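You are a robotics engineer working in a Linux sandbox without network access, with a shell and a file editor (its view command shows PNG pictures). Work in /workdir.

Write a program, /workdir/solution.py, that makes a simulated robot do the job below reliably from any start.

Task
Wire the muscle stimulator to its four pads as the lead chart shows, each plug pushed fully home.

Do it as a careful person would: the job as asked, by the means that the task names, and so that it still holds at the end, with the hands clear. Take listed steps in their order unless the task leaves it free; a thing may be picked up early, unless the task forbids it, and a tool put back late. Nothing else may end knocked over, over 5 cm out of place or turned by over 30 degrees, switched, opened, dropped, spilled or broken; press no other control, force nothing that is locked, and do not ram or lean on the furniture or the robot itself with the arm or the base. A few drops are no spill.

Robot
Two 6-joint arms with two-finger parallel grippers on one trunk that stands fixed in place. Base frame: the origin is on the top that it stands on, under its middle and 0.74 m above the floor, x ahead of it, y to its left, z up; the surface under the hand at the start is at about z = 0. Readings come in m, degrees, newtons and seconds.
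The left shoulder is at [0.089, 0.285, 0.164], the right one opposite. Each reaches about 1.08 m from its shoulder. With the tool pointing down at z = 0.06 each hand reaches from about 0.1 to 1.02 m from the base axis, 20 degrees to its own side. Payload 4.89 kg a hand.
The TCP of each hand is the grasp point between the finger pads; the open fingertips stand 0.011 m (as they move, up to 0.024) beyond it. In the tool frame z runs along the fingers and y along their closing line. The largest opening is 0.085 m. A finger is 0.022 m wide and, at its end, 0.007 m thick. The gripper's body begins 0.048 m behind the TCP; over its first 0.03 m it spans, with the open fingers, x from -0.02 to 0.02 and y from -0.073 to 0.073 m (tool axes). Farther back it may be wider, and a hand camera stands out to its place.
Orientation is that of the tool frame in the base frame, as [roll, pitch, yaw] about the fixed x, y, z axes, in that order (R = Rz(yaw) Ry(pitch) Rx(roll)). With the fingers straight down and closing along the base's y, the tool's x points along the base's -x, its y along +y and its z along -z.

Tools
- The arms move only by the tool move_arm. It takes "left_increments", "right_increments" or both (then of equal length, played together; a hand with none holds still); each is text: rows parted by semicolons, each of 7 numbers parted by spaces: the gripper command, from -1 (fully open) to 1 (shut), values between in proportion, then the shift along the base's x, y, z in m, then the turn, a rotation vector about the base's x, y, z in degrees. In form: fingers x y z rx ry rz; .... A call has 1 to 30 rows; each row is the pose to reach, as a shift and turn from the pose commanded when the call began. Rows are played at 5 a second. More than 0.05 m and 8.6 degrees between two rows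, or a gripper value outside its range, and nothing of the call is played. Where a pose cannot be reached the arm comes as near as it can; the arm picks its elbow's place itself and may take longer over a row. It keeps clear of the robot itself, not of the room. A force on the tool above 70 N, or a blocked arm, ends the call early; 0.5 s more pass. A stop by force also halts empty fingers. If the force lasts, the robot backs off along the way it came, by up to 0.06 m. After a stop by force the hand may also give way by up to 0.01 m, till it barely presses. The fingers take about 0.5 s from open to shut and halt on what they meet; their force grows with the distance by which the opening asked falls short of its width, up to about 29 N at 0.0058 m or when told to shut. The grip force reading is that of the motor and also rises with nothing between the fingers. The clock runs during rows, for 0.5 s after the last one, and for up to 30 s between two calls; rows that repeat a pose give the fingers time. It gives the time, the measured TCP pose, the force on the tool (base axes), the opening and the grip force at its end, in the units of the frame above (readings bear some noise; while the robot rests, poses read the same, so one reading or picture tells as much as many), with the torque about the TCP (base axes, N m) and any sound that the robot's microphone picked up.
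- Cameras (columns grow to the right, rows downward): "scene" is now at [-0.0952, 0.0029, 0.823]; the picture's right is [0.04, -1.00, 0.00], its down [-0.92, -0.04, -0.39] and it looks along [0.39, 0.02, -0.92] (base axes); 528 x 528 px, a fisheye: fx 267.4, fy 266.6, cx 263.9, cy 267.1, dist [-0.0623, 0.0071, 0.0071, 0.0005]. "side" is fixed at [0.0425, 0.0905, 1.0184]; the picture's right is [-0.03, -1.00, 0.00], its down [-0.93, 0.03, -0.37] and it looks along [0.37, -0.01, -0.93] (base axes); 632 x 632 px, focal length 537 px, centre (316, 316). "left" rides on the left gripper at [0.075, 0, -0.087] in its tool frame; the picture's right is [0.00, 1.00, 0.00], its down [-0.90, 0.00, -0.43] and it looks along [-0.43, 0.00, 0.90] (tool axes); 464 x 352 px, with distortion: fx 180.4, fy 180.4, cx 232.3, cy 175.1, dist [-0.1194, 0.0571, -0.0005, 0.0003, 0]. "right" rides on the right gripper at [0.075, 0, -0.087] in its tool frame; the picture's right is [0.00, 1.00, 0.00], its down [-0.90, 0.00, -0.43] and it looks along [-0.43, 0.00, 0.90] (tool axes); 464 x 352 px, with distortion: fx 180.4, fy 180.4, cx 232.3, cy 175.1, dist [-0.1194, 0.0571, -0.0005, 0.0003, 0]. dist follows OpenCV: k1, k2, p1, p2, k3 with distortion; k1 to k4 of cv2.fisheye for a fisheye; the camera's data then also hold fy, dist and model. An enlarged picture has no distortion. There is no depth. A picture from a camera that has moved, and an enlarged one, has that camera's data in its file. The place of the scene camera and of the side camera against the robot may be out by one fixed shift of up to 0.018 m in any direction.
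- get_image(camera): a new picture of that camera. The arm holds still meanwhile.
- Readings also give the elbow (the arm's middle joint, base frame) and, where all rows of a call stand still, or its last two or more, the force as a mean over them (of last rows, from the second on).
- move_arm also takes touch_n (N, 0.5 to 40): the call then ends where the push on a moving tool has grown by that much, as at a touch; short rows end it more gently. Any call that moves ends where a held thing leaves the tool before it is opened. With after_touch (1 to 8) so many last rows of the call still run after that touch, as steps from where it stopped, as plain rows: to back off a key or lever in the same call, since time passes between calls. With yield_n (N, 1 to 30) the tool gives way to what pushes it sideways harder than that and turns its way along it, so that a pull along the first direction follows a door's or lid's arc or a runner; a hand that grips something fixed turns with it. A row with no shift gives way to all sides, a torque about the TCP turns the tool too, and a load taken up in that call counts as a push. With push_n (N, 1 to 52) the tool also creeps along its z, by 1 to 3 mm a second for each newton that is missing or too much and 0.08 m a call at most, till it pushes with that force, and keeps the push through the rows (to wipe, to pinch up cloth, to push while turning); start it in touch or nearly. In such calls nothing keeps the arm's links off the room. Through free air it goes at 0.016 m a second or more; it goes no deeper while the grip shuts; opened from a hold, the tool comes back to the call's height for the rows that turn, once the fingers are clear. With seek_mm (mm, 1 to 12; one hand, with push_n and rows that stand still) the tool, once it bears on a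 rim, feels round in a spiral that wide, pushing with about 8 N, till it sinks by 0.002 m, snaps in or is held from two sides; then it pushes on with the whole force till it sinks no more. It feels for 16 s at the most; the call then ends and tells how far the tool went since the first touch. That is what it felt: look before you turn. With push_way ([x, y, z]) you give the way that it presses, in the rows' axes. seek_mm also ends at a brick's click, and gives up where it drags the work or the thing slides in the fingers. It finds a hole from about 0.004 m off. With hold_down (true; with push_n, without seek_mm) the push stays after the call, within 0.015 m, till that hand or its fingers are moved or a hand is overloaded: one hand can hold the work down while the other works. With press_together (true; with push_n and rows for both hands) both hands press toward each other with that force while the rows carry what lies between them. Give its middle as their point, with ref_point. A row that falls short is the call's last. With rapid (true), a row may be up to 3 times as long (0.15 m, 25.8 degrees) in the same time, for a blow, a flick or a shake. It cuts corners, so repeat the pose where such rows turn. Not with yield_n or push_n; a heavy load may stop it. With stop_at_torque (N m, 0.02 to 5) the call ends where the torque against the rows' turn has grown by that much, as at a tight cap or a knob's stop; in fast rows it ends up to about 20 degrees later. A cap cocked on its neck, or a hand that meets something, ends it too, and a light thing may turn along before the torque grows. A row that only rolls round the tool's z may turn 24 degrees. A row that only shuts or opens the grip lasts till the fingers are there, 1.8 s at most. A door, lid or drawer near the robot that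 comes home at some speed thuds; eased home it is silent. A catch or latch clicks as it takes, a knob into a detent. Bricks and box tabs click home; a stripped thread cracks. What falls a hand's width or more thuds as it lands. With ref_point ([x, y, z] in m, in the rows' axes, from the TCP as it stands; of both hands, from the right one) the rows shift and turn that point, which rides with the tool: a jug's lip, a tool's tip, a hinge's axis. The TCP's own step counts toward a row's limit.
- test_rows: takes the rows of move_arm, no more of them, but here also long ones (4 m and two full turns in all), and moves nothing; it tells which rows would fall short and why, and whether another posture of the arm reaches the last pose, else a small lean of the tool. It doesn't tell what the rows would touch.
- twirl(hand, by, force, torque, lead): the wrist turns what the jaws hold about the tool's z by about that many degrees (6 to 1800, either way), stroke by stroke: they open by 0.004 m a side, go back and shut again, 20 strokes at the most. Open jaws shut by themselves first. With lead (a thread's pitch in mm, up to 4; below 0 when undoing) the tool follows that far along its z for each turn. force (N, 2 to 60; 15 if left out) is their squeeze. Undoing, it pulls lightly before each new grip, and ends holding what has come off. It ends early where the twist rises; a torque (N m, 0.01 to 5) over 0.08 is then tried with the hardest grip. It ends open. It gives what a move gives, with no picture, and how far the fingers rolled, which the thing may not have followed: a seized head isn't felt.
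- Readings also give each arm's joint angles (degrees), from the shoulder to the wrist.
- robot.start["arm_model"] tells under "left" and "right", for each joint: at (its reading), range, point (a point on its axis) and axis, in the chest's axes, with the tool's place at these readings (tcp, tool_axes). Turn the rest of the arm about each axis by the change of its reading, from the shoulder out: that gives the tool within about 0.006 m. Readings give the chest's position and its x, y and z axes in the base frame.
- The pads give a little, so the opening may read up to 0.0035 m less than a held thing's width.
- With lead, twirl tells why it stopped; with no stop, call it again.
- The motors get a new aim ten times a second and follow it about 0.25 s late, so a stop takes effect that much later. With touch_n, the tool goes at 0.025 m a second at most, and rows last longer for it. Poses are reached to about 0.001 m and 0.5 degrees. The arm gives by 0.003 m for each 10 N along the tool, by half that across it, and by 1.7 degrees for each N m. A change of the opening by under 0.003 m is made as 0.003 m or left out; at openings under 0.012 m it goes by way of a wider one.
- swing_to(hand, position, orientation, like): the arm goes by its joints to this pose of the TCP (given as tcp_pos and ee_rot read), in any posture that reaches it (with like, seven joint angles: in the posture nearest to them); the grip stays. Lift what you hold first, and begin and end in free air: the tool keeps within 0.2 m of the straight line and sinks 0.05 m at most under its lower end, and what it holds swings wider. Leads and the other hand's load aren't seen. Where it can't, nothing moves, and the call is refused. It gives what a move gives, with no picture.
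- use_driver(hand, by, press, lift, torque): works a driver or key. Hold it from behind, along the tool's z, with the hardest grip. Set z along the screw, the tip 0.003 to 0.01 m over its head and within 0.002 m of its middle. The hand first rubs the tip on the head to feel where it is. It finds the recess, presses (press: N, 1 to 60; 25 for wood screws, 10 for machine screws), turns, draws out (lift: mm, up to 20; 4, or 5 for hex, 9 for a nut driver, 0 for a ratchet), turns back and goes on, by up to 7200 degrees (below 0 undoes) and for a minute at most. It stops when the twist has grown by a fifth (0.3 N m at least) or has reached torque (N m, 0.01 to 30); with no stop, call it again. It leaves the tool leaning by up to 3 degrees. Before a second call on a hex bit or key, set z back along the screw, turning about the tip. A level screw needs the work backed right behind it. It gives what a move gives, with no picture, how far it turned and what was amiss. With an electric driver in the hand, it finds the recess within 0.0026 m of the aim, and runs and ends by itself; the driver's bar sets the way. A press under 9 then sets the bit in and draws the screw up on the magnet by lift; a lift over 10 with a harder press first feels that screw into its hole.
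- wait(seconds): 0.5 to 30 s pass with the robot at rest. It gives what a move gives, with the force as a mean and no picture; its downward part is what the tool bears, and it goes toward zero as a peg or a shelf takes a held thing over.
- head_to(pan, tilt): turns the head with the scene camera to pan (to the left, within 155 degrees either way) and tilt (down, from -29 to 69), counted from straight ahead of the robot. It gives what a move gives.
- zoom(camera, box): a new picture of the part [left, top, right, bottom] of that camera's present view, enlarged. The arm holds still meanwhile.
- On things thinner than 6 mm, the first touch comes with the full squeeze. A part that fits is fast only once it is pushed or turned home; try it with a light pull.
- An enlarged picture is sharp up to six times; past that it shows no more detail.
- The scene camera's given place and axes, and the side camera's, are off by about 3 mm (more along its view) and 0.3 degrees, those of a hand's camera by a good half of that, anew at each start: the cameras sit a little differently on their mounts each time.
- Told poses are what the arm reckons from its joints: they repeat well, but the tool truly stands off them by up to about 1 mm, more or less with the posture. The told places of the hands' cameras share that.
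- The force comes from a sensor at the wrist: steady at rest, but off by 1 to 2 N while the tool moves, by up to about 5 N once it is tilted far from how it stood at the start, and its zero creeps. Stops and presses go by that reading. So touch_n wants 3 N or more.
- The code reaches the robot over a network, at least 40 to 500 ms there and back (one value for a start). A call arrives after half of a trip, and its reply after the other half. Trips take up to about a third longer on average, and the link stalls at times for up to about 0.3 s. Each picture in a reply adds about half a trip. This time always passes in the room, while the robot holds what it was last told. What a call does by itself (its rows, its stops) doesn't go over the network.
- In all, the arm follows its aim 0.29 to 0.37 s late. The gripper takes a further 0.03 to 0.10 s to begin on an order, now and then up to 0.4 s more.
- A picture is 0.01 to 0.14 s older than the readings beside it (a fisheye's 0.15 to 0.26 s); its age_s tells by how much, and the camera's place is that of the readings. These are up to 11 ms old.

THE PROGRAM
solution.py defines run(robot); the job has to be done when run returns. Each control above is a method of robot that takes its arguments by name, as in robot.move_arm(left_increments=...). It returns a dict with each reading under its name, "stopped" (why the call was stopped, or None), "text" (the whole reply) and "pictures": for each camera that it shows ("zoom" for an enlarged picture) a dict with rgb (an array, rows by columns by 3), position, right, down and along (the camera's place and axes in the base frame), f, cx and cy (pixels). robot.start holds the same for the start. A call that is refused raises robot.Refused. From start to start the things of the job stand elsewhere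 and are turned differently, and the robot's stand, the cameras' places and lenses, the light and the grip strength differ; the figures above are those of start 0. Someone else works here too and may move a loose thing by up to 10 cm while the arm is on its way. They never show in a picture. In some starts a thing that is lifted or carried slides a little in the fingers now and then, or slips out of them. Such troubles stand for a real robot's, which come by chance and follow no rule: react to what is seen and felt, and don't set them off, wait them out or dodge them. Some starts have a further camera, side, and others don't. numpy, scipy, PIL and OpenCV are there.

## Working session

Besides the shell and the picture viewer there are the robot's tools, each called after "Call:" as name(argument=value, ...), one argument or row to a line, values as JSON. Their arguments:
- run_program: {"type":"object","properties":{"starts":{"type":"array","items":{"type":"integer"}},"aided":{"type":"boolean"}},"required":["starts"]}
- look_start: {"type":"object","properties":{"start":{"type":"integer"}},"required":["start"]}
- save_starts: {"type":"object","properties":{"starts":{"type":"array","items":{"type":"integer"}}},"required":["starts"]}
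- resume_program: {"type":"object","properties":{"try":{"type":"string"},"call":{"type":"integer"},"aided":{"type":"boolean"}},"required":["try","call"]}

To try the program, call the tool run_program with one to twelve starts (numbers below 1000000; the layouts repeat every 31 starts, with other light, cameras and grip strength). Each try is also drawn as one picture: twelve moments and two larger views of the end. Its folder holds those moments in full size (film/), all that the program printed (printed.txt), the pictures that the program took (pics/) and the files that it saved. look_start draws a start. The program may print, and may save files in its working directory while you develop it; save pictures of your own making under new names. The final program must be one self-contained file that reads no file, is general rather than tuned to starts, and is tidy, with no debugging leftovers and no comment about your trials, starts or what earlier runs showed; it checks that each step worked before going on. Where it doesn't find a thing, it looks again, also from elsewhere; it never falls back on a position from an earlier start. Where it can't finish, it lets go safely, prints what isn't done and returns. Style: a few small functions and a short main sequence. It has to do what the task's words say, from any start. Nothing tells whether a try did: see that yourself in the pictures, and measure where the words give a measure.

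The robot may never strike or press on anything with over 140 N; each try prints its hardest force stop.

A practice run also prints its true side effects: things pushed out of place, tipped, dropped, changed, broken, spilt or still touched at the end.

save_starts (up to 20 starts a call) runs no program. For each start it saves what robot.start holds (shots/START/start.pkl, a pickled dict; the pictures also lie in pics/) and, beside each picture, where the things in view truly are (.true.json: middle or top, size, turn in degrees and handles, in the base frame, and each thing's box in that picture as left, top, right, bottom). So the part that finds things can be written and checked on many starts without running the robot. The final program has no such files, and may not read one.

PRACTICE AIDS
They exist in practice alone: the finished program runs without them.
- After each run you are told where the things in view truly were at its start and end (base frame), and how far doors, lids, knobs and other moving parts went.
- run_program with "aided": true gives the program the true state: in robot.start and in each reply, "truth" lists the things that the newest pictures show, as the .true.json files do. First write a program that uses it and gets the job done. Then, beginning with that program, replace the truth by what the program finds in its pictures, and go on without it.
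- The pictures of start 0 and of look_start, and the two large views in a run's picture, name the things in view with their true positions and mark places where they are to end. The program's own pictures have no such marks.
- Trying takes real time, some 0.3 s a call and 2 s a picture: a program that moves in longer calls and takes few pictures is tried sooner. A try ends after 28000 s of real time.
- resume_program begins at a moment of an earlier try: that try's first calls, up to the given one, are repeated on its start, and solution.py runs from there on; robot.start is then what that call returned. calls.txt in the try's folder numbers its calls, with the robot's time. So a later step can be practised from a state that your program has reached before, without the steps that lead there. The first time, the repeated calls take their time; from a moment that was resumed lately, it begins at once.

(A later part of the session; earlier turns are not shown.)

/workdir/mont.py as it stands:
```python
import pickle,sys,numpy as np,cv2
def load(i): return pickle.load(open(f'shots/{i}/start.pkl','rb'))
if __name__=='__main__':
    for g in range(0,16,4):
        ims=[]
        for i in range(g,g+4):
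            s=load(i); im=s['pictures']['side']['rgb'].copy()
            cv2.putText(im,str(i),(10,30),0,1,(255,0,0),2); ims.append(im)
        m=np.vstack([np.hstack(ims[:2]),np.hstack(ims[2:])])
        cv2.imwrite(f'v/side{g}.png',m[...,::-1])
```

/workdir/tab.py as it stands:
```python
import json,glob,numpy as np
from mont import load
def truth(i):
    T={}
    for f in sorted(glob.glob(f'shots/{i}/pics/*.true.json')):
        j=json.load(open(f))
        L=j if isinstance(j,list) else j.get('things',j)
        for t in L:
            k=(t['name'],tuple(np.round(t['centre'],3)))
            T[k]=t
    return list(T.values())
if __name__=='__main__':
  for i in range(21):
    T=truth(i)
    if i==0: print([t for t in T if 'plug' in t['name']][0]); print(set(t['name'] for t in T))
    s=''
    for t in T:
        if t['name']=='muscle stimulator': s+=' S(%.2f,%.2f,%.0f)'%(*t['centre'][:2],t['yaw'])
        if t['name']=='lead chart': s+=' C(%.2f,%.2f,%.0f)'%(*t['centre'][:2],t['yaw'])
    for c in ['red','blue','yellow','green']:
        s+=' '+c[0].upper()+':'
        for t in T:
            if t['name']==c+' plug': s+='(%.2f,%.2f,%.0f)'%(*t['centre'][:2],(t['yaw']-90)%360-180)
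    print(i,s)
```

```bash
cd /workdir && cat src/p4_plugs.py
```

```text
# ---------------------------------------------------------------- taking a plug

GAPE = 0.026
LEANS = {'pad': (48, 42, 55, 36), 'output': (7, 16, -5, -12, -20)}


def tool_axes(way, across, lean):
    """Tool axes with the fingers leaning from 'across' toward 'way', and the camera on that side."""
    way, side, across = plug_axes(way, across).T
    z = np.sin(np.radians(lean)) * way + np.cos(np.radians(lean)) * across
    return np.c_[np.cross(side, z), side, z]


def grasp_pose(spot, lean, behind, height):
    """TCP pose with the pads' lowest corner at this height, this far behind a spot on the table."""
    R = tool_axes(heading(spot[3]), -UP, lean)
    corner = at_height(spot[:2], height) - behind * heading(spot[3])
    return corner - R @ [-PAD_HALF * np.sign(lean), 0, FINGERTIP], R


def plug_grasp(plug, lean):
    """TCP pose that takes a lying plug by the rear part of its body."""
    rise, slope = PLUG_RADIUS - 0.0004, np.radians(abs(lean))
    span = min(rise / np.tan(slope), 2 * PAD_HALF * np.cos(slope)) - rise * np.tan(slope)
    return grasp_pose(plug, lean, 0.006 + max(-lean / 2000, 0) + np.sign(lean) * span / 2, 0.0004)


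def planned_hold(lean):
    """The middle and the axis, in the tool frame, of a plug taken with this lean."""
    p, R = plug_grasp(np.zeros(4), lean)
    return (PLUG_RADIUS * UP - p) @ R, X @ R


def in_base(pose, hold):
    return pose[0] + pose[1] @ hold[0], pose[1] @ hold[1]


def backed(pose, distance):
    return shifted(pose, -distance * pose[1][:, 2])


def grasp_room(scene, hand, colour, grasp, opening, own):
    """The least gap round the hand as it comes down on a lead, leaving out that lead within this half width."""
    gaps = [room(scene, hand, *(backed(grasp, distance) for distance in (0, 0.045, 0.09)))]
    for other, marks in scene.marks.items():
        x, y, z = ((at_height(marks, 0.003) - grasp[0]) @ grasp[1]).T
        apart = np.max([abs(x) - PAD_HALF, abs(y) - opening / 2 - 0.007, z - FINGERTIP], 0)
        gaps.append(0.004 + 3 * apart[(abs(y) > own) | (other != colour)].min(initial=1))
    return min(gaps)


def plug_room(scene, lead, plug, hand, lean, own=0.011):
    return grasp_room(scene, hand, lead.colour, plug_grasp(plug, lean), GAPE, own)


def usable_grips(scene, lead, end):
    """(cost, hand, lean of the fingers) for each way in which this end can be put in."""
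    grips = []
    for hand, (rank, lean) in product(MIRROR, enumerate(LEANS[end])):
        if choice := choose_across(scene, lead, end, hand, planned_hold(lean)):
            grips.append((0.002 * rank + choice[1], hand, lean))
    if not grips:
        raise Trouble(f'its {end} is out of reach')
    return grips


def setbacks_at(lead, spot):
    return sum(near(spot, [other], 0.025) for other in lead.setbacks)


def lies_well(scene, lead):
    """Whether a loose lead lies near its pad, under nothing and with nothing tall in between."""
    marks, hole = scene.marks[lead.colour], scene.hole(lead, 'pad')[0]
    if len(scene.plugs[lead.colour]) < 2 or not near(np.array(scene.plugs[lead.colour]), [hole], 0.47).all():
        return False
    tall = np.vstack([scene.clutter, footprint(scene.poses['output'], CASE)[:, :2]])
    return lead.moved or not (near(np.linspace(marks[::10], hole[:2], 20), tall, 0.012).any()
                              or near(marks, footprint(scene.poses['pad'], BOARD), 0.005).any())


def choose_plug(scene, lead, grips):
    """(plug, hand, lean) for the lead's next end, such that a loose second plug can be taken after it; or None."""
    plugs, end = scene.plugs[lead.colour], lead.undone()[0]
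    if not lead.seated and not lies_well(scene, lead):
        return None

    def gap(option):
        second = [max(plug_room(scene, lead, other, *grip[1:], 1) for grip in grips['output'])
                  for other in plugs if other is not option[0]]
        return min([plug_room(scene, lead, *option)] + [max(gap, 0.003) if lead.moved else gap for gap in second])
    return best_of([(cost + distance_to(plug, [scene.hole(lead, end)[0]]) / 1000 + 0.004 * setbacks_at(lead, plug),
                     (plug, hand, lean))
                    for plug in plugs for cost, hand, lean in grips[end] if setbacks_at(lead, plug) < 2], gap)


def sight(arm, colour, spot, z, finder):
    """Of the poses that the finder picks out in the hand camera's view, the one most like this spot."""
    step = 0.001
    xy = grid(spot[:2] - 0.06, spot[:2] + 0.06, step)
    view = top_view([arm.look(at_height(spot[:2], z), 2.2)], at_height(xy, z))
    found = [other for other in finder(lead_mask(view, colour, step), xy, step, spot[3] + np.arange(-30, 31, 3))
             if near(other, [spot], 0.03)]
    if not found:
        raise Trouble(f'the {colour} lead is not where it was')
    return min(found, key=lambda other: np.linalg.norm(other[:2] - spot[:2]) + abs(other[3] - spot[3]) / 2000)


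def come_down(arm, scene, grasp):
    """Lower the open fingers to a grasp on the table, feeling for anything beneath them."""
    if clearance(scene, arm.hand, grasp) < -0.012:
        raise Trouble('there is no room for the hand')
    arm.go(shifted(backed(grasp, 0.012), 0.01 * UP), 0.03)
    arm.play(straight(arm.told, grasp, 0.004), touch_n=6)
    if np.linalg.norm(arm.pose[0] - grasp[0]) > 0.0028:
        raise Trouble('something lies in the way of the fingers')


def pick_plug(arm, scene, colour, plug, lean):
    """Pick a plug off the table; gives its middle and axis in the tool frame."""
    arm.opening = GAPE
    travel(arm, scene, backed(plug_grasp(plug, lean), 0.09))
    plug = sight(arm, colour, plug, PLUG_RADIUS, find_plugs)
    come_down(arm, scene, plug_grasp(plug, lean))
    middle = at_height(plug[:2], PLUG_RADIUS)
    middle, axis = fit_plug(arm.look(middle, 4.5), colour, middle, heading(plug[3]), (0.003, 0.003, 0.003, 5, 3))
    sag = turn(Y, 0.5 + lean / 20)  # The weight of the cord turns the plug a little in the fingers.
    hold = (middle - arm.pose[0]) @ arm.pose[1] * [1, 0, 1], sag @ unit(axis @ arm.pose[1] * [1, 0, 1])
    DEBUG.append(('hold', *hold))
    arm.take()
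    arm.go(shifted(arm.told, 0.08 * UP), 0.02)
    return check_hold(arm, colour, hold)


def check_hold(arm, colour, hold):
    """How the plug sits in the fingers now."""
    if not 0.009 < arm.width < 0.0135:
        raise Trouble(f'the {colour} plug is not in the fingers')
    pic = arm.look(in_base(arm.pose, hold)[0] + 0.003 * arm.pose[1] @ hold[1], 4.5)
    hold = hold[0] * [1, 0, 1] + finger_middle(pic, arm.pose, arm.width) * Y, hold[1]
    middle, axis = in_base(arm.pose, hold)
    slid = (fit_plug(pic, colour, middle, axis, (0.004, 0.001, 0.0002, 0.1, 0.1))[0] - middle) @ axis
    return hold[0] + slid * hold[1], hold[1]


def let_go(arm, opening=GAPE):
    arm.grip(opening)
    arm.taken_at, clear = None, backed(arm.told, 0.04)
    arm.play(straight(arm.told, clear, 0.02) + straight(clear, shifted(clear, 0.06 * UP), 0.03))


# ---------------------------------------------------------------- plugging in

MISSES = (0, 0), (0, 1.6), (0, -1.6), (1.5, 0), (-1.5, 0), (0, 3.2), (0, -3.2)


def entry_pose(hold, hole, way, across, depth):
    """TCP pose that puts the held pin's tip this deep into a hole, with the fingers leaning to 'across'."""
    R = plug_axes(way, across) @ plug_axes(hold[1], UP).T
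    return hole + (depth - PIN - BODY / 2) * way - R @ hold[0], R


def viewpoints(hold, end, hole, way, across):
    """Poses from which the hand camera takes in the whole thing, and from which it aims."""
    pose = entry_pose(hold, hole, way, across, 0)
    if end == 'pad':
        return shifted(pose, 0.13 * UP - 0.06 * across), shifted(pose, 0.04 * UP)
    return shifted(pose, 0.05 * way + 0.06 * UP - 0.08 * across), shifted(pose, 0.025 * way + 0.068 * UP)


def stretch(hand, pose):
    """The share of its length that the arm needs for a pose."""
    q = inverse(hand, pose)
    return 9 if q is None else np.cos(np.radians(q[2] / 2))


def brace_options(scene, hand):
    """Costs and poses for pressing on the stimulator with this hand, and the balls that then cover its arm."""
    if hand not in scene.braces:
        found = []
        for v, side, lean, yaw in product((-0.075, 0, 0.075), range(-120, 121, 30), (15, 35, 55, 68), (-90, 0, 90, 180)):
            R = turn(heading(side + 90), lean) @ tool_axes(heading(yaw), -UP, 0)
            pose = placed(scene.poses['output'], [0.025, v, CASE_TOP + 0.02]) - FINGERTIP * R[:, 2], R
            if stretch(hand, pose) < 0.97 and clearance(scene, hand, pose, alone=True) > 0.006:
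                found.append((lean / 10000, pose, arm_balls(hand, inverse(hand, pose))))
        scene.braces[hand] = found
    return scene.braces[hand]


def arm_gaps(options, hand, poses):
    """For each of the other arm's options, the room that it leaves this one at these poses."""
    if not options or any(inverse(hand, pose) is None for pose in poses):
        return np.array([-1])
    ours = np.vstack([arm_balls(hand, inverse(hand, pose)) for pose in poses])
    return gaps_between(np.vstack([balls for *_, balls in options]), ours).reshape(len(options), -1).min(1) - ARMS_APART


def choose_across(scene, lead, end, hand, hold):
    """The way that the fingers lean to at the hole, and its cost; None if they have no room there."""
    hole, way = scene.hole(lead, end)
    if end == 'pad':
        options = [(abs(a - 90) / 30000, heading(a) * MIRROR[hand]) for a in range(-90, 270, 15)]
    else:
        options = [(a ** 2 / 250000, turn(way, a) @ -UP) for a in range(-55, 56, 5)]

    def gap(option):
        poses = [entry_pose(hold, hole, way, option[0], depth) for depth in (-0.012, PIN)]
        views = viewpoints(hold, end, hole, way, option[0])
        least = min(room(scene, hand, *poses, *views), *((0.985 - stretch(hand, pose)) / 3 for pose in (*poses, *views)))
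        if end == 'pad' or least < 0:
            return least
        return min(least, arm_gaps(brace_options(scene, OTHER[hand]), hand, poses).max() / 2)
    return best_of([(cost, (across, cost)) for cost, across in options], gap, 0.008, 0)


def locate(arm, scene, end):
    """Find the board or the stimulator with a hand camera; True if it is about where it was."""
    before = scene.poses[end]
    pic = arm.look(placed(before, [0, 0, 0.04]), 1.25)
    pose = find_flat([pic], end, before[:2] - 0.12, before[:2] + 0.12, before[3] + np.arange(-30, 31, 3), 0.3)
    if pose is None:
        raise Trouble(f'the {THINGS[end]} is not where it was')
    still = np.linalg.norm(pose[:2] - before[:2]) < 0.03 and abs(pose[3] - before[3]) < 10
    scene.poses[end] = fit_flat(pic, end, pose) if still else pose
    scene.map_obstacles()
    return still


def carry(arm, scene, lead, end, hold):
    """Bring the held plug over its hole and find the thing again there; gives the way the fingers lean to."""
    for _ in range(3):
        choice = choose_across(scene, lead, end, arm.hand, hold)
        if choice is None:
            raise Trouble('there is no room to put its plug in')
        goal, via = viewpoints(hold, end, *scene.hole(lead, end), choice[0])[0], []
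        if lead.seated and arm.taken_at is not None and np.linalg.norm(goal[0] - arm.told[0]) > 0.2:
            anchor = scene.hole(lead, *lead.seated)[0]
            tops = [(at_height(anchor[:2], z), goal[1]) for z in (0.38, 0.34, 0.3, 0.26, 0.22)]
            via = [top for top in tops if clearance(scene, arm.hand, top) > 0][:1]
        travel(arm, scene, goal, via, 0.035)
        if locate(arm, scene, end):
            better = choose_across(scene, lead, end, arm.hand, hold) if end == 'output' else None
            return (better if better and better[0] @ choice[0] > 0.9 else choice)[0]
    raise Trouble(f'the {THINGS[end]} does not keep still')


def depth_of(arm, hold, hole, way):
    middle, axis = in_base(arm.pose, hold)
    return (middle + (BODY / 2 + PIN) * axis - hole) @ way


def take_aim(arm, scene, lead, end, hold, across):
    """Measure the thing from close by; gives its hole and the way in."""
    hole, way = scene.hole(lead, end)
    arm.go(viewpoints(hold, end, hole, way, across)[1], 0.03)
    middle = hole if end == 'pad' else placed(scene.poses[end], [0.01, 0, CASE_TOP])
    scene.poses[end] = fit_flat(arm.look(middle, 2 if end == 'pad' else 1.5), end, scene.poses[end])
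    return scene.hole(lead, end)


def brace(scene, hand, way):
    """Set the other hand on the stimulator, in line with this one's push and clear of it."""
    arm, at = scene.arms[OTHER[hand]], scene.arms[hand].pose
    options, braces = [], brace_options(scene, arm.hand)
    for (cost, pose, _), gap in zip(braces, arm_gaps(braces, hand, [at, shifted(at, 0.01 * way)])):
        aside = np.cross(backed(pose, -FINGERTIP)[0] - at[0], way)[2]
        options.append((cost + 1.5 * aside ** 2, (pose, gap)))
    for _ in range(4):
        choice = best_of(options, lambda option: min(option[1], 0.015 + clearance(scene, arm.hand, backed(option[0], 0.06))),
                         0.025, -0.012)
        if choice is None:
            break
        arm.opening = 0.012
        try:
            travel(arm, scene, backed(choice[0], 0.06))
        except Trouble:
            options = [pair for pair in options if angle_of(pair[1][0][1] @ choice[0][1].T) > 35]
            continue
        arm.bracing = True
        arm.play(straight(arm.told, choice[0], 0.02))
        return arm
    raise Trouble('there is no room to hold the stimulator')


def bear_down(arm, drag=0):
    """Press on the stimulator's top and keep pressing, perhaps drawing it along."""
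    poses = [arm.told] * 8 + straight(arm.told, shifted(arm.told, drag), 0.002)
    arm.play(poses, push_n=32, push_way=[0, 0, -1], hold_down=True)
    if arm.force[2] < 15:
        raise Trouble(f'the {arm.hand} hand does not bear on the stimulator')


def ease_off(arm):
    arm.bracing, clear = False, shifted(arm.pose, 0.018 * UP)
    arm.play([clear] + straight(clear, backed(clear, 0.06), 0.03))


def find_hole(arm, hold, hole, way, across):
    """Try the pin lightly at and round the aim; True once it enters."""
    for miss in MISSES:
        aim = hole + plug_axes(way, across)[:, 1:] @ miss / 1000
        arm.follow([entry_pose(hold, aim, way, across, -0.0025)])
        arm.play(straight(arm.told, entry_pose(hold, aim, way, across, 0.007), 0.001), touch_n=6)
        DEBUG.append(('peck', miss, round(float(depth_of(arm, hold, hole, way)) * 1e3, 1), hold))
        if depth_of(arm, hold, hole, way) > 0.0027:
            return True
        arm.follow([entry_pose(hold, aim, way, across, -0.005)])
    return False


def push_home(scene, arm, end, hold, hole, way):
    """Push the entered plug home and let go; where it binds, a new grip lets it set itself straight."""
    helper = brace(scene, arm.hand, way) if end == 'output' else None
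    for again, force in enumerate((17, 25, 32)):
        if again:
            arm.grip(0.017)
            arm.grip(0)
        if helper:
            bear_down(helper)
        left = max(PIN - depth_of(arm, hold, hole, way), 0.002)
        arm.play(straight(arm.told, shifted(arm.told, (left + 0.009) * way), 0.0016), touch_n=force)
        if abs(arm.force @ way) > 6:
            arm.play([shifted(arm.pose, -0.0005 * way)])
        DEBUG.append(('pushed', round(float(depth_of(arm, hold, hole, way)) * 1e3, 1), (in_base(arm.pose, hold)[0] + BODY / 2 * in_base(arm.pose, hold)[1] - hole) @ plug_axes(way, arm.pose[1][:, 2]) * 1e3))
        if depth_of(arm, hold, hole, way) > PIN - 0.001:
            break
    let_go(arm)


def plug_in(scene, lead, plug, hand, lean):
    """Pick up a plug and put it into the lead's next hole."""
    arm, end = scene.arms[hand], lead.undone()[0]
    hold = pick_plug(arm, scene, lead.colour, plug, lean)
    across = carry(arm, scene, lead, end, hold)
    for _ in range(2):
        hole, way = take_aim(arm, scene, lead, end, hold, across)
        hold = check_hold(arm, lead.colour, hold)
        before = entry_pose(hold, hole, way, across, -0.012)
        above = shifted(before, 0.068 * UP * (end == 'output'))
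        arm.follow(straight(arm.told, above, 0.03) + straight(above, before, 0.025))
        if find_hole(arm, hold, hole, way, across):
            lead.seated[end], arm.taken_at = (hand, hold), None
            return push_home(scene, arm, end, hold, hole, way)
        arm.follow([before] + straight(before, above, 0.025))
    raise Trouble(f'the {lead.colour} plug does not enter its hole')


def push_again(scene, lead, end):
    """Take hold of a plug that stands out of its hole, and push it home."""
    hand, hold = lead.seated[end]
    arm = scene.arms[hand]
    arm.opening = GAPE
    across = carry(arm, scene, lead, end, hold)
    hole, way = take_aim(arm, scene, lead, end, hold, across)
    grasp = entry_pose(hold, hole, way, across, PIN - lead.gaps[end])
    arm.go(backed(grasp, 0.04), 0.03)
    arm.go(grasp, 0.005, touch_n=8)
    arm.grip(0)
    if not 0.009 < arm.width < 0.0165:
        raise Trouble(f'the {lead.colour} plug is not in the fingers')
    push_home(scene, arm, end, hold, hole, way)
```

```bash
cd /workdir && cat src/p5_cords.py src/p6_main.py; cat devtail.py t8.py
```

```text
# ---------------------------------------------------------------- moving things out of the way

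PINCH = 0.02
FEET = [(SHOULDER * mirror * [1, 1, 0], 0.075) for mirror in MIRROR.values()] + [(0.02 * X, 0.045)]


def pinch_pose(spot, flip, lean, height=0.0):
    return grasp_pose(spot + [0, 0, 0, flip], lean, 0, height)


def is_plug(scene, lead, spot):
    return any(spot is plug for plug in scene.plugs[lead.colour])


def tip_pose(case, hand, stance, height):
    """TCP pose with the fingertips this high over the stimulator's end on this hand's side."""
    side, (veer, lean) = -MIRROR[hand][1], stance
    spot = np.r_[placed(case, [0, side * (CASE[3] - 0.018), 0]), case[3] - side * 90 + veer]
    return grasp_pose(spot, lean, 0, CASE_TOP + height)


def tip_options(scene, hand):
    """Costs and stances for tipping the stimulator with this hand, and the balls that then cover its arm."""
    found = []
    for veer, lean in product((0, -25, 25), (30, 15, 45, 58)):
        pose = tip_pose(scene.poses['output'], hand, (veer, lean), 0.02)
        if min(clearance(scene, hand, shifted(pose, z * UP), alone=True) for z in (0, 0.08)) > 0.002:
            found.append((abs(veer) / 3000 + abs(lean - 30) / 5000, (veer, lean), arm_balls(hand, inverse(hand, pose))))
    return found


def lifting(grasp):
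    return [shifted(grasp, z * UP) for z in (0, 0.1, 0.2, 0.35)]


def choose_pinch(scene, lead, places, tipper=None):
    """(hand, spot, stance, step) for taking a lead at one of the (cost, spot, step) places, with room for that step.

    If a hand has to tip the stimulator meanwhile, the other one takes the lead and leaves it room.
    """
    hands, tips = ([OTHER[tipper]], tip_options(scene, tipper)) if tipper else (MIRROR, [])
    stances = list(product((0, 180), (0, -20, 20), (0, -20, 20, -35, 35)))
    options = [(cost + (abs(lean) + abs(twist)) / 4000 + 0.004 * (spot[1] * MIRROR[hand][1] > 0.15)
                + 0.02 * setbacks_at(lead, spot), (hand, spot, (flip + twist, lean), step))
               for (cost, spot, step), hand, (flip, twist, lean) in product(places, hands, stances)]

    def gap(option):
        hand, spot, stance, step = option
        grasp, widths = pinch_pose(spot, *stance), (GAPE, 0.011) if is_plug(scene, lead, spot) else (PINCH, 0.006)
        least = min(grasp_room(scene, hand, lead.colour, grasp, *widths), clearance(scene, hand, shifted(grasp, step)))
        return min(least, arm_gaps(tips, hand, lifting(grasp)).max()) if tipper and least > -0.002 else least
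    choice = best_of(options, gap, least=-0.002)
    if choice is None:
        raise Trouble('there is no room to take it')
    return choice


def pinch(arm, scene, lead, spot, stance):
    """Take a lead between the fingertips."""
    arm.opening = GAPE if is_plug(scene, lead, spot) else PINCH
    travel(arm, scene, backed(pinch_pose(spot, *stance), 0.09))
    if is_plug(scene, lead, spot):
        spot = sight(arm, lead.colour, spot, PLUG_RADIUS, find_plugs)
    else:
        spot = sight(arm, lead.colour, spot, 0.0015, lambda *view: find_cord(*view, 0.003))
    come_down(arm, scene, pinch_pose(spot, *stance, -0.001))
    arm.take()
    if not 0.0012 < arm.width < 0.0135:
        raise Trouble('it is not in the fingers')


def pinned_by(scene, lead):
    """The end ('pad', 'output') whose thing may stand on the cord of a lead that lies as it was found; or None."""
    if lead.moved or lead.seated:
        return None
    hidden = scene.cover('output')
    onward = [(spot[:3] + t * heading(spot[3]))[:2] for spot in scene.cords[lead.colour] if near(spot, hidden, 0.025)
              for t in np.linspace(-0.12, 0.12, 25)]
    marks, case = scene.marks[lead.colour], hidden if lead.snags else footprint(scene.poses['output'], CASE)
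    if near(np.vstack([marks, *onward]), case, 0.008).any():
        return 'output'
    return 'pad' if near(marks, footprint(scene.poses['pad'], BOARD), 0.008).any() else None


def choose_lift(scene, lead):
    """(hand, spot, stance, place of the nearest loose plug) for lifting a lead.

    It is best taken mid-cord, but close to a loose plug if it is half wired or has to be drawn from under something.
    """
    marks, plugs, pinned = scene.marks[lead.colour], scene.plugs[lead.colour], pinned_by(scene, lead)
    if not len(marks):
        raise Trouble('it is not in view')
    farthest = distance_to(marks, scene.hole(lead, *lead.seated)[:1]).argmax() if lead.seated else marks[:, 0].argmin()
    ends, places = [placed(plug, 0.005 * X)[:2] for plug in plugs] or [marks[farthest]], []
    for spot in scene.cords[lead.colour] + plugs:
        hang = distance_to(spot, ends)
        if not pinned:
            places.append((abs(hang - (0.09 if lead.seated else CORD / 2)) / 5, spot, 0.35 * UP))
        elif hang < 0.13:
            places.append(((abs(hang - 0.04) + abs(spot[1] - scene.poses[pinned][1])) / 5, spot, 0.35 * UP))
    tipper = 'right' if marks[:, 1].mean() > scene.poses['output'][1] else 'left'
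    hand, spot, stance, _ = choose_pinch(scene, lead, places, tipper if pinned == 'output' else None)
    return hand, spot, stance, min(ends, key=lambda end: distance_to(spot, [end]))


def landings(scene, lead, length):
    """(cost, place) pairs: free places for the plugs of a lead whose cord is laid out along the place's heading."""
    hard = np.vstack([scene.clutter, POST_BALLS[[0, -1], :2]]
                     + [footprint(scene.poses[end], box)[:, :2] for end, (box, _) in SHAPES.items()])
    soft = np.vstack([marks for colour, marks in scene.marks.items() if colour != lead.colour])
    xy = grid((0.12, -0.34), (0.56, 0.3), 0.02).reshape(-1, 2)
    far = distance_to(xy, scene.hole(lead, 'pad')[:1])
    for yaw in range(-120, 121, 15):
        line = xy[:, None] + np.linspace(-0.035, length + 0.02, 10)[:, None] * heading(yaw)[:2]
        gaps = [distance_to(line, points, 0.1) for points in (hard, soft)]
        plugs, cord = np.minimum(*gaps)[:, :3].min(1), gaps[0].min(1)
        costs = (np.maximum(0.075 - plugs, 0) + np.maximum(0.06 - cord, 0) / 2 + np.maximum(far - 0.25, 0) / 10
                 + np.maximum(0.04 - gaps[1], 0).mean(1) / 3 + abs(yaw) / 30000)
        surveyed = inside(line[..., 0], line[..., 1], (0.07, 0.64, -0.46, 0.5)).all(1)
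        for k in np.flatnonzero((plugs > 0.035) & (cord > 0.015) & (far < 0.42) & surveyed):
            yield costs[k], np.r_[xy[k], 0, yaw]


def laying(drop):
    """The hand's way, from the place where a hanging plug is set down, that lays out the cord above it."""
    if drop < 0.35:
        return np.array([[0, 0, drop + 0.04], [drop + 0.02, 0, 0.034]])
    return np.array([[0, 0.03, drop + 0.04], [0.22, 0.03, drop - 0.18], [0.22, -0.03, drop - 0.23], [CORD - drop, -0.03, 0.036]])


def plan_carry(scene, lead, grips, hand, spot, stance, plug):
    """Poses that lift a pinched cord, carry it over everything and lay it out where its plugs can be taken."""
    hang, grasp = min(distance_to(spot, [plug]), CORD / 2), pinch_pose(spot, *stance)
    drop = hang if lead.seated else CORD - hang
    top = next(pose for z in (min(drop + 0.19, 0.6), min(drop + 0.13, 0.52), 0.35)
               if inverse(hand, pose := shifted(grasp, z * UP)) is not None)
    anchors, steps = [scene.hole(lead, end)[0] for end in lead.seated], laying(drop)
    facing = 180 * int((plug - spot[:2]) @ heading(spot[3] + stance[0])[:2] > 0)
    sides = {90: 0, -90: 0} if hang > 0.15 else {facing: 0, facing - 45: 0.003, facing + 45: 0.003, 90: 0.01, -90: 0.01}

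    def poses(option):
        place, side = option
        R = tool_axes(heading(place[3] + side), -UP, 0)
        corners = [top] + [(p, R) for p in placed(place, [[*steps[0, :2], min(top[0][2], 0.54)], *steps])]
        return [pose for a, b in zip(corners, corners[1:]) for pose in straight(a, b, 0.025)]

    def gap(option):
        plugs = [option[0] + [*side * heading(option[0][3] + 90), 180] for side in (-0.025, 0.025)]
        gaps = [[max(room(scene, taker, *(backed(plug_grasp(plug, lean), distance) for distance in (0, 0.09)))
                     for _, taker, lean in sorted(choices)[:4]) for plug in plugs] for choices in grips.values()]
        if max(gaps[0]) < 0:
            return -1
        path = poses(option)
        slack = [CORD - hang - 0.04 - np.linalg.norm(pose[0] - anchor) for pose in path for anchor in anchors]
        return min(max(np.min(gaps), 0.003), room(scene, hand, *path[::-2]), *slack)
    options = sorted(landings(scene, lead, steps[:, 0].max()), key=lambda pair: pair[0])[:400]
    choice = best_of([(cost + sides[side], (place, side)) for cost, place in options for side in sides], gap)
    if choice is None:
        raise Trouble('there is no free place for it')
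    DEBUG.append(('landing', choice, hang))
    return [top] + poses(choice)


def tip_up(arm, scene, stroke):
    """Bear on the stimulator's end on this arm's side and draw it outward, so that its other end comes up."""
    options, lifter = tip_options(scene, arm.hand), scene.arms[OTHER[arm.hand]]
    gaps = arm_gaps(options, lifter.hand, lifting(lifter.pose))
    choice = best_of([(cost, (stance, gap)) for (cost, stance, _), gap in zip(options, gaps)], lambda option: option[1],
                     least=-0.012)
    if choice is None:
        raise Trouble('there is no room to tip the stimulator off it')
    arm.opening = 0.012
    travel(arm, scene, tip_pose(scene.poses['output'], arm.hand, choice[0], 0.1), least=-0.012)
    locate(arm, scene, 'output')
    arm.bracing, drag = True, -stroke * MIRROR[arm.hand][1] * heading(scene.poses['output'][3] + 90)
    arm.go(tip_pose(scene.poses['output'], arm.hand, choice[0], 0.02), 0.02)
    bear_down(arm, drag)
    return drag


def move_lead(scene, lead, hand, spot, stance, path):
    """Lift a lead, feeling whether it snags, and carry it to where its plugs can be taken."""
    arm, helper, tries = scene.arms[hand], scene.arms[OTHER[hand]], min(lead.snags, 2)
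    pinned = pinned_by(scene, lead) == 'output'
    pinch(arm, scene, lead, spot, stance)
    drag = tip_up(helper, scene, 0.014 + 0.005 * tries) if pinned else None
    lead.moved = arm.play(straight(arm.told, path[0], 0.03), touch_n=5 + tries)
    if not lead.moved:
        lead.snags += 1
        arm.play(straight(arm.told, shifted(arm.taken_at, 0.015 * UP), 0.02), touch_n=6)
        let_go(arm, GAPE)
    if pinned:
        bear_down(helper, -drag)
        ease_off(helper)
        park(helper, scene)
    if not lead.moved:
        raise Trouble('it does not come up freely')
    arm.follow(path[1:])
    let_go(arm, GAPE)


def foot_touched(scene, lead):
    """The foot of the robot that a lead lies against or very close to, or None."""
    for foot, radius in FEET:
        if near(scene.marks[lead.colour], scene.shadow(np.linspace(foot, foot + 0.1 * UP, 6)), radius + 0.022).sum() > 5:
            return foot
    return None


def choose_tug(scene, lead):
    """(hand, spot, stance, step) for drawing a lead's cord away from the robot's foot."""
    foot, marks = foot_touched(scene, lead), scene.marks[lead.colour]
    closest = marks[distance_to(marks, [foot]).argmin()]
    return choose_pinch(scene, lead, [
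        (distance_to(spot, [closest]) / 5 + abs(veer) / 10000, spot,
         turn(UP, veer) @ unit(spot[:3] - foot) * 0.07 + 0.015 * UP)
        for spot, veer in product(scene.cords[lead.colour], (0, -40, 40)) if near(spot, [closest], 0.17)])


def tug_cord(scene, lead, hand, spot, stance, step):
    """Draw a wired cord aside, gently enough to leave its plugs in."""
    arm = scene.arms[hand]
    lead.setbacks.append(spot[:2])
    pinch(arm, scene, lead, spot, stance)
    arm.play(straight(arm.told, shifted(arm.told, step), 0.01), touch_n=4)
    let_go(arm, PINCH)


def plan_slide(scene):
    """(hand, pose, stroke) for sliding the stimulator back a little, if no hand fits between it and the robot."""
    case = scene.poses['output']
    way, blockers = heading(case[3]), np.vstack([at_height(scene.clutter, 0), footprint(scene.poses['pad'], BOARD)])
    u, v, _ = ((blockers - case[:3]) @ turn(UP, case[3])).T
    stroke = min(0.245 - distance_to(placed(case, SOCKETS), [foot for foot, _ in FEET]).min(),
                 scene.first.poses['output'][0] + 0.033 - case[0],
                 u[inside(u, v, (CASE[1], 1, CASE[2], CASE[3]))].min(initial=1) - CASE[1] - 0.005)
    if stroke < 0.018:
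        return None
    options = []
    for hand, lean, aside, before in product(MIRROR, (12, 5), range(-60, 61, 10), (0.03, 0.022)):
        R = tool_axes(way, turn(way, aside) @ -UP, lean)
        pose = placed(case, [CASE[0] - before, 0, 0.028]) - R @ [PAD_HALF, 0, FINGERTIP], R
        options.append((abs(aside) / 20000 - lean / 3000 - before / 2, (hand, pose, stroke)))
    return best_of(options, lambda option: room(scene, option[0], option[1], backed(option[1], 0.06)), least=-0.005)


def slide_back(scene, _, hand, pose, stroke):
    """Feel for the stimulator's front with shut fingers, and push it back by this stroke."""
    arm, way = scene.arms[hand], heading(scene.poses['output'][3])
    arm.opening = 0
    travel(arm, scene, backed(pose, 0.06), least=-0.01)
    arm.go(pose, 0.02, touch_n=6)
    if arm.play(straight(arm.told, shifted(arm.told, 0.06 * way), 0.003), touch_n=4):
        raise Trouble('the stimulator is not where it was')
    arm.go(shifted(arm.told, (stroke + 0.002) * (way + 0.1 * UP)), 0.003, touch_n=35)


# ---------------------------------------------------------------- the job

MOST_STEPS = 40


def open_work(scene):
    """The leads that need work, the most urgent first; once all are wired, those that lie against the robot."""
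    def urgency(lead):
        marks = scene.marks[lead.colour]
        in_the_way = near(marks, footprint(scene.poses['output'], (-0.18, -0.05, -0.11, 0.11)), 0.005).sum() > 50
        left = not len(marks) or marks[:, 1].mean() > scene.poses['pad'][1] + 0.1
        return (len(lead.setbacks) // 3, not lead.seated, not lead.moved, not pinned_by(scene, lead), not in_the_way,
                left, lead.output)
    return sorted([lead for lead in scene.leads if lead.undone()]
                  or [lead for lead in scene.leads if foot_touched(scene, lead) is not None], key=urgency)


def plan_step(scene, lead):
    """What to do next for a lead: the place that is concerned, the action and its further arguments."""
    if not lead.undone():
        choice = choose_tug(scene, lead)
        return choice[1], tug_cord, choice
    end, case = lead.undone()[0], scene.poses['output']
    if end in lead.seated:
        return scene.hole(lead, end)[0], push_again, [end]
    if not setbacks_at(lead, case) and (choice := plan_slide(scene)):
        return case, slide_back, choice
    grips = {end: usable_grips(scene, lead, end) for end in THINGS if end not in lead.seated}
    if choice := choose_plug(scene, lead, grips):
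        return choice[0], plug_in, choice
    hand, spot, stance, plug = choose_lift(scene, lead)
    DEBUG.append(('pinch', hand, spot, stance, plug, pinned_by(scene, lead)))
    return spot, move_lead, (hand, spot, stance, plan_carry(scene, lead, grips, hand, spot, stance, plug))


def put_back(arm, scene):
    arm.play(straight(arm.told, shifted(arm.told, 0.03 * UP), 0.02))
    travel(arm, scene, shifted(arm.taken_at, 0.04 * UP), step=0.03)
    arm.play(straight(arm.told, shifted(arm.taken_at, 0.003 * UP), 0.005), touch_n=6)


def withdraw(scene):
    """Put back what a hand still holds, lift the hands clear and park both arms."""
    arms = sorted(scene.arms.values(), key=lambda arm: not arm.bracing)
    for arm in arms:
        if arm.taken_at is not None and arm.width > 0.001:
            with suppress(Trouble):
                put_back(arm, scene)
        if arm.bracing:
            ease_off(arm)
        elif arm.opening == 0 or arm.pose[0][2] < 0.1:
            let_go(arm)
    for arm in arms + arms:
        if abs(arm.q - PARK).max() > 3:
            with suppress(Trouble):
                park(arm, scene)


def take_step(scene):
    """Do one step for the most urgent lead that allows one."""
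    for lead in open_work(scene):
        try:
            place, action, arguments = plan_step(scene, lead)
        except Trouble as trouble:
            print(f'{lead.colour} lead: {trouble}')
            continue
        DEBUG.append(('work', lead.colour, lead.undone(), action.__name__, place, arguments[1:] if action is plug_in else arguments[2:] if action in (slide_back, tug_cord) else ''))
        try:
            action(scene, lead, *arguments)
        except Trouble as trouble:
            print(f'{lead.colour} lead: {trouble}')
            lead.setbacks.append(place[:2])
        return withdraw(scene)
    raise Trouble('no lead can be worked on')


def clear_the_view(arms):
    """Raise the arms that are not parked, then swing them to where they park."""
    arms = [arm for arm in arms.values() if abs(arm.q - PARK).max() > 3]
    for arm in arms:
        arm.opening = GAPE
        arm.play(swung(arm.hand, arm.q, np.r_[arm.q[0], PARK[1:]], 0.045))
    for arm in arms:
        arm.play(swung(arm.hand, arm.q, PARK, 0.045))


def report(leads):
    """Print what is left undone."""
    ends = [f'the {lead.colour} lead into {f"pad {lead.letter}" if end == "pad" else f"output {lead.output + 1}"}'
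            for lead in leads for end in lead.undone()]
    print('Not done:', ', '.join(ends) or ('a cord still lies against the robot' if leads else 'none of the wiring'))


def run(robot):
    arms, head, leads = {hand: Arm(robot, hand) for hand in MIRROR}, Head(robot), []
    pans = [0, 15, -15, 30, 0, 8]
    head.aim(pans.pop(0))
    for _ in range(MOST_STEPS):
        try:
            clear_the_view(arms)
            leads = leads or read_wiring(head)
            scene = survey(head, arms, leads)
            if not open_work(scene):
                return
            take_step(scene)
        except Trouble as trouble:
            print(trouble)
            if not pans:
                break
            head.aim(pans.pop(0))
    report(leads)


# ---- dev wrapper
import pickle, time, sys
np.set_printoptions(precision=4, suppress=True, linewidth=220)
_LOG = open('log.txt', 'w', buffering=1)
class _D(list):
    def append(self, x): print('   ', x, file=_LOG)
DEBUG = _D()
class _Spy:
    def __init__(s, r): s.r, s.start, s.Refused, s.n, s.calls, s.last, s.t0 = r, r.start, r.Refused, 0, 0, r.start, time.time()
    def __getattr__(s, name):
        def call(**kw):
            out = getattr(s.r, name)(**kw); s.calls += 1
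            f = sys._getframe(1); who = []
            while f and len(who) < 4:
                if f.f_code.co_name not in ('play', 'follow', 'go', '<listcomp>', 'call', '<lambda>'): who.append(f.f_code.co_name)
                f = f.f_back
            who = '<'.join(who[:3])
            if name == 'move_arm':
                s.last = out; h = 'left' if 'left_increments' in kw else 'right'
                print(s.calls, f"t{out['t']:.0f}", who, h[0], np.array(out[h+'_tcp_pos']), np.round(out[h+'_ee_rot']).astype(int).tolist(), 'F', out[h+'_wrist_force'], 'w', out[h+'_width'], out[h+'_finger_force'], ('oF '+str(out[OTHER[h]+'_wrist_force'])) if np.abs(out[OTHER[h]+'_wrist_force']).max()>4 else '', [l for l in out['text'].split('\n') if 'sound' in l or 'click' in l or 'thud' in l or 'hear' in l or 'hardest' in l] or '', (out['stopped'] or '')[:90].replace('stopped in ','').replace('the force on the tool changed by as much as was asked','TOUCH'), file=_LOG)
            elif name == 'zoom':
                pic = out['pictures']['zoom']; s.n += 1
                pickle.dump({'pic': pic, 'who': who, 'cam': kw['camera'], 'truth': out.get('truth'), 'read': {k: v for k, v in s.last.items() if k not in ('pictures', 'truth', 'arm_model')}}, open(f'z{s.n:03d}.pkl', 'wb'))
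                print(s.calls, f'z{s.n:03d}', who, kw['camera'], f'real {time.time()-s.t0:.0f}', file=_LOG)
            return out
        return call
_run = globals().get('trial') or run
_print = print
def print(*a, **k):
    _print(*a, **k)
    if 'file' not in k: _print('##', *a, file=_LOG)
def run(robot):
    _run(_Spy(robot))


def trial(robot):
    global bear_down
    arms, head, leads = {hand: Arm(robot, hand) for hand in MIRROR}, Head(robot), []
    head.aim(0)
    old = bear_down

    def bear_down(arm, drag=0):
        old(arm, drag)
        out = robot.zoom(camera=arm.hand, box=[0, 0, 464, 352])
        print([t for t in out.get('truth', []) if 'stim' in t['name']])
    for _ in range(4):
        clear_the_view(arms)
        leads = leads or read_wiring(head)
        scene = survey(head, arms, leads)
        print([(l.colour, l.letter, l.pad) for l in leads], scene.poses)
        if any(l.seated for l in leads):
            return
        take_step(scene)
```

```bash
cd /workdir && python tab.py; cat ed.py lg.sh; ls runs | tail -20; cat tv1.py | head -80
```

```text
{'name': 'red plug', 'centre': [0.204, -0.156, 0.006], 'size': [0.012, 0.012, 0.052], 'yaw': -102.0, 'tilt': 90, 'foot_top_z': [-0.001, 0.013], 'box': [442, 414, 450, 442]}
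{'yellow plug', 'muscle stimulator', 'green plug', 'green lead', 'leaflet', 'blue plug', 'blue lead', 'red plug', 'red lead', 'lead chart', 'yellow lead'}
0  C(0.58,-0.09,-85) S(0.37,0.20,-82) R:(0.20,-0.16,-12)(0.19,-0.20,-6) B:(0.23,-0.24,39)(0.24,-0.30,20) Y:(0.17,0.35,11)(0.18,0.31,11) G:(0.29,0.41,20)(0.31,0.37,17)
1  C(0.55,0.21,-82) S(0.37,0.42,-80) R:(0.29,0.00,11)(0.30,-0.04,11) B:(0.14,-0.08,6)(0.14,-0.12,6) Y:(0.11,0.61,30)(0.13,0.57,30) G:(0.24,0.59,-12)(0.23,0.55,-12)
2  S(0.35,0.49,-92) C(0.53,0.22,-88) R:(0.11,0.15,40)(0.14,0.11,39) B:(0.24,0.04,0)(0.24,-0.00,0) Y:(0.29,0.78,-11)(0.28,0.73,-11) G:(0.17,0.66,-6)(0.17,0.62,-6)
3  C(0.62,0.04,-86) S(0.38,0.20,-96) R:(0.20,-0.19,-32)(0.18,-0.23,-32) B:(0.33,-0.29,0)(0.33,-0.34,0) Y:(0.23,0.53,21)(0.25,0.49,21) G:(0.14,0.24,37)
4  C(0.59,0.17,-94) S(0.37,0.42,-80) R:(0.31,0.11,15)(0.32,0.06,15) B:(0.12,0.01,-6)(0.12,-0.04,-6) Y:(0.12,0.64,-32)(0.10,0.60,-32) G:(0.25,0.51,-21)(0.23,0.46,-21)
5  C(0.50,0.28,-108) R:(0.28,0.00,-23)(0.26,-0.04,-23) B:(0.17,-0.10,-25)(0.15,-0.14,-25) Y:(0.16,0.69,-9)(0.16,0.64,-9) G:(0.33,0.58,12)(0.34,0.54,12)
6  C(0.49,0.31,-83) R:(0.10,0.13,-32)(0.07,0.10,-39) B:(0.16,0.01,-9)(0.16,-0.04,-17) Y:(0.31,0.84,10)(0.32,0.79,10) G:(0.19,0.66,-16)(0.17,0.62,-16)
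7  C(0.57,0.09,-89) R:(0.36,0.01,17)(0.37,-0.03,17) B:(0.17,-0.05,-31)(0.14,-0.09,-31) Y:(0.17,0.57,-21)(0.15,0.53,-21) G:(0.31,0.57,17)(0.32,0.53,17)
8  C(0.61,0.18,-84) R:(0.14,0.09,-20)(0.13,0.05,-20) B:(0.37,-0.12,-19)(0.36,-0.16,-19) Y:(0.31,0.68,-16)(0.30,0.64,-15) G:(0.18,0.57,17)(0.19,0.53,18)
9  C(0.62,-0.05,-88) S(0.35,0.22,-85) R:(0.22,-0.19,18)(0.24,-0.23,18) B:(0.36,-0.32,35)(0.39,-0.36,35) Y:(0.33,0.54,8)(0.34,0.49,8) G:(0.17,0.34,7)(0.17,0.29,7)
10  C(0.58,0.02,-72) S(0.37,0.19,-96) R:(0.35,-0.20,4)(0.36,-0.25,4) B:(0.31,-0.28,6)(0.32,-0.33,6) Y:(0.28,0.49,-29)(0.26,0.45,-29) G:(0.12,0.30,3)(0.12,0.25,3)
11  C(0.57,0.19,-85) S(0.34,0.39,-89) R:(0.18,-0.00,-7)(0.18,-0.05,-7) B:(0.35,-0.10,-16)(0.34,-0.14,-16) Y:(0.33,0.71,-25)(0.31,0.67,-25) G:(0.20,0.48,-12)(0.19,0.44,-12)
12  C(0.59,0.17,-90) R:(0.18,0.05,-3)(0.18,0.00,-3) B:(0.34,-0.03,7)(0.35,-0.07,7) Y:(0.25,0.76,21)(0.27,0.71,21) G:(0.22,0.65,3)(0.23,0.60,3)
13  S(0.36,0.46,-87) C(0.61,0.29,-92) R:(0.15,0.12,-17)(0.14,0.07,-17) B:(0.21,0.06,-5)(0.20,0.01,-5) Y:(0.11,0.64,-15) G:(0.27,0.64,35)(0.30,0.60,35)
14  C(0.49,0.28,-83) S(0.33,0.44,-88) R:(0.12,0.12,32)(0.15,0.09,32) B:(0.25,-0.03,16)(0.27,-0.07,16) Y:(0.15,0.68,-23)(0.13,0.64,-23) G:(0.18,0.57,-37)(0.16,0.54,-37)
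15  S(0.36,0.41,-86) C(0.60,0.26,-86) R:(0.36,0.01,-26)(0.34,-0.04,-26) B:(0.12,0.00,-20)(0.10,-0.04,-20) Y:(0.25,0.67,37)(0.28,0.64,37) G:(0.23,0.59,-1)(0.23,0.55,-1)
16  C(0.51,0.25,-102) S(0.33,0.39,-94) R:(0.15,0.02,30)(0.17,-0.02,30) B:(0.21,-0.11,-19)(0.19,-0.15,-19) Y:(0.15,0.58,31)(0.17,0.54,31) G:(0.15,0.48,31)(0.18,0.45,31)
17  C(0.61,0.26,-94) R:(0.15,0.14,-25)(0.13,0.10,-25) B:(0.27,-0.02,-26)(0.25,-0.07,-26) Y:(0.25,0.73,26)(0.27,0.69,26) G:(0.25,0.57,21)(0.26,0.53,21)
18  C(0.59,0.20,-101) R:(0.22,0.09,17)(0.23,0.04,17) B:(0.21,-0.02,-36)(0.18,-0.05,-36) Y:(0.24,0.71,27)(0.26,0.67,27) G:(0.23,0.54,-7)(0.23,0.50,-7)
19  C(0.55,0.18,-101) S(0.31,0.35,-90) R:(0.23,-0.05,17)(0.24,-0.10,17) B:(0.08,-0.13,-5)(0.08,-0.17,-5) Y:(0.33,0.62,-14)(0.32,0.57,-14) G:(0.23,0.50,-21)(0.21,0.46,-21)
20  C(0.47,0.24,-78) R:(0.08,0.15,-18)(0.07,0.11,-18) B:(0.14,-0.02,11)(0.15,-0.07,11) Y:(0.09,0.61,14)(0.10,0.57,14) G:(0.27,0.66,4)(0.28,0.62,4)
def edit(name, *pairs):
    s=open(f'src/{name}').read()
    for a,b in pairs:
        assert s.count(a)==1,(name,a[:60],s.count(a))
        s=s.replace(a,b)
    open(f'src/{name}','w').write(s)
def between(name,a,b,new):
    s=open(f'src/{name}').read(); i=s.index(a); j=s.index(b,i) if b else len(s)
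    open(f'src/{name}','w').write(s[:i]+new+s[j:])
#!/bin/bash
grep -v -E "look_over|^    \('(pad|output)', np|^ +\[|travel<park|clear_the_view|^## \[" runs/$1/log.txt | sed -E "s/<take_step//; s/<trial//; s/<run//g; s/array//g; s/np.float64//g; s/\{.*\}//; s/the commanded pose.*//; s/the force on the tool changed by as much as was asked/TOUCH/" | cut -c1-${2:-190}
015_start0
015_start7
016_start11
017_start0
018_start1
018_start11
019_start11
020_start11
021_start0
021_start11
022_start11
022_start14
022_start17
022_start2
022_start6
022_start7
023_start10
023_start11
023_start14
023_start2
from tv import *
import tv
import sys
def draw(scene,pics,z=0.004):
    step=0.002; xy=grid((0,-0.5),(0.66,1.0),step); im=np.ascontiguousarray(np.uint8(np.clip(vis(top_view(pics,at_height(xy,z)))*1.1,0,255))[::-1,::-1])
    def px(p): return (int(round((1.0-p[1])/step)),int(round((0.66-p[0])/step)))
    for p in scene.clutter: cv2.circle(im,px(p),0,(255,0,255),-1)
    cv2.line(im,px((0,scene.wall)),px((0.66,scene.wall)),(255,0,255),1)
    for c in HUES:
        for p in scene.cords[c]: cv2.line(im,px(p[:3]-0.004*heading(p[3])),px(p[:3]+0.004*heading(p[3])),(0,0,0),1)
        for p in scene.plugs[c]: cv2.circle(im,px(p),5,(255,255,255),1); cv2.line(im,px(p),px(p[:3]+0.035*heading(p[3])),(0,255,255),1)
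    for pose,box in ((scene.poses['pad'],BOARD),(scene.poses['output'],CASE)):
        cv2.polylines(im,[np.int32([px(placed(pose,[u,v,0])) for u,v in ((box[0],box[2]),(box[1],box[2]),(box[1],box[3]),(box[0],box[3]))])],True,(255,128,0),1)
    return im
class FakeHead(Head):
    def __init__(s,pics,chart=None): s.pics=list(pics); s.chart=chart; s.first=None
    def look_over(s,*a): return s.pics.pop(0)
    def behind_chart(s,xy): return np.zeros(xy.shape[:-1],bool) if s.chart is None else Head.behind_chart(s,xy)
def mkleads(): return [Lead('red',0,'C',2),Lead('blue',1,'B',1),Lead('yellow',2,'D',3),Lead('green',3,'A',0)]
def chartpic(pics):
    for p in pics:
        try: find_bars(p); return p
        except Trouble: pass
if __name__=='__main__':
    ims=[]
    for i in map(int,sys.argv[1:]):
        pics,T=survey_data(i); t0=time.time(); sc=survey(FakeHead(pics,chartpic(pics)),fake_arms(),mkleads()); ims.append(draw(sc,pics)); print(i,round(time.time()-t0,1),round(sc.wall,3),[len(sc.cords[c]) for c in HUES],[len(sc.plugs[c]) for c in HUES])
    show(ims,2)
```

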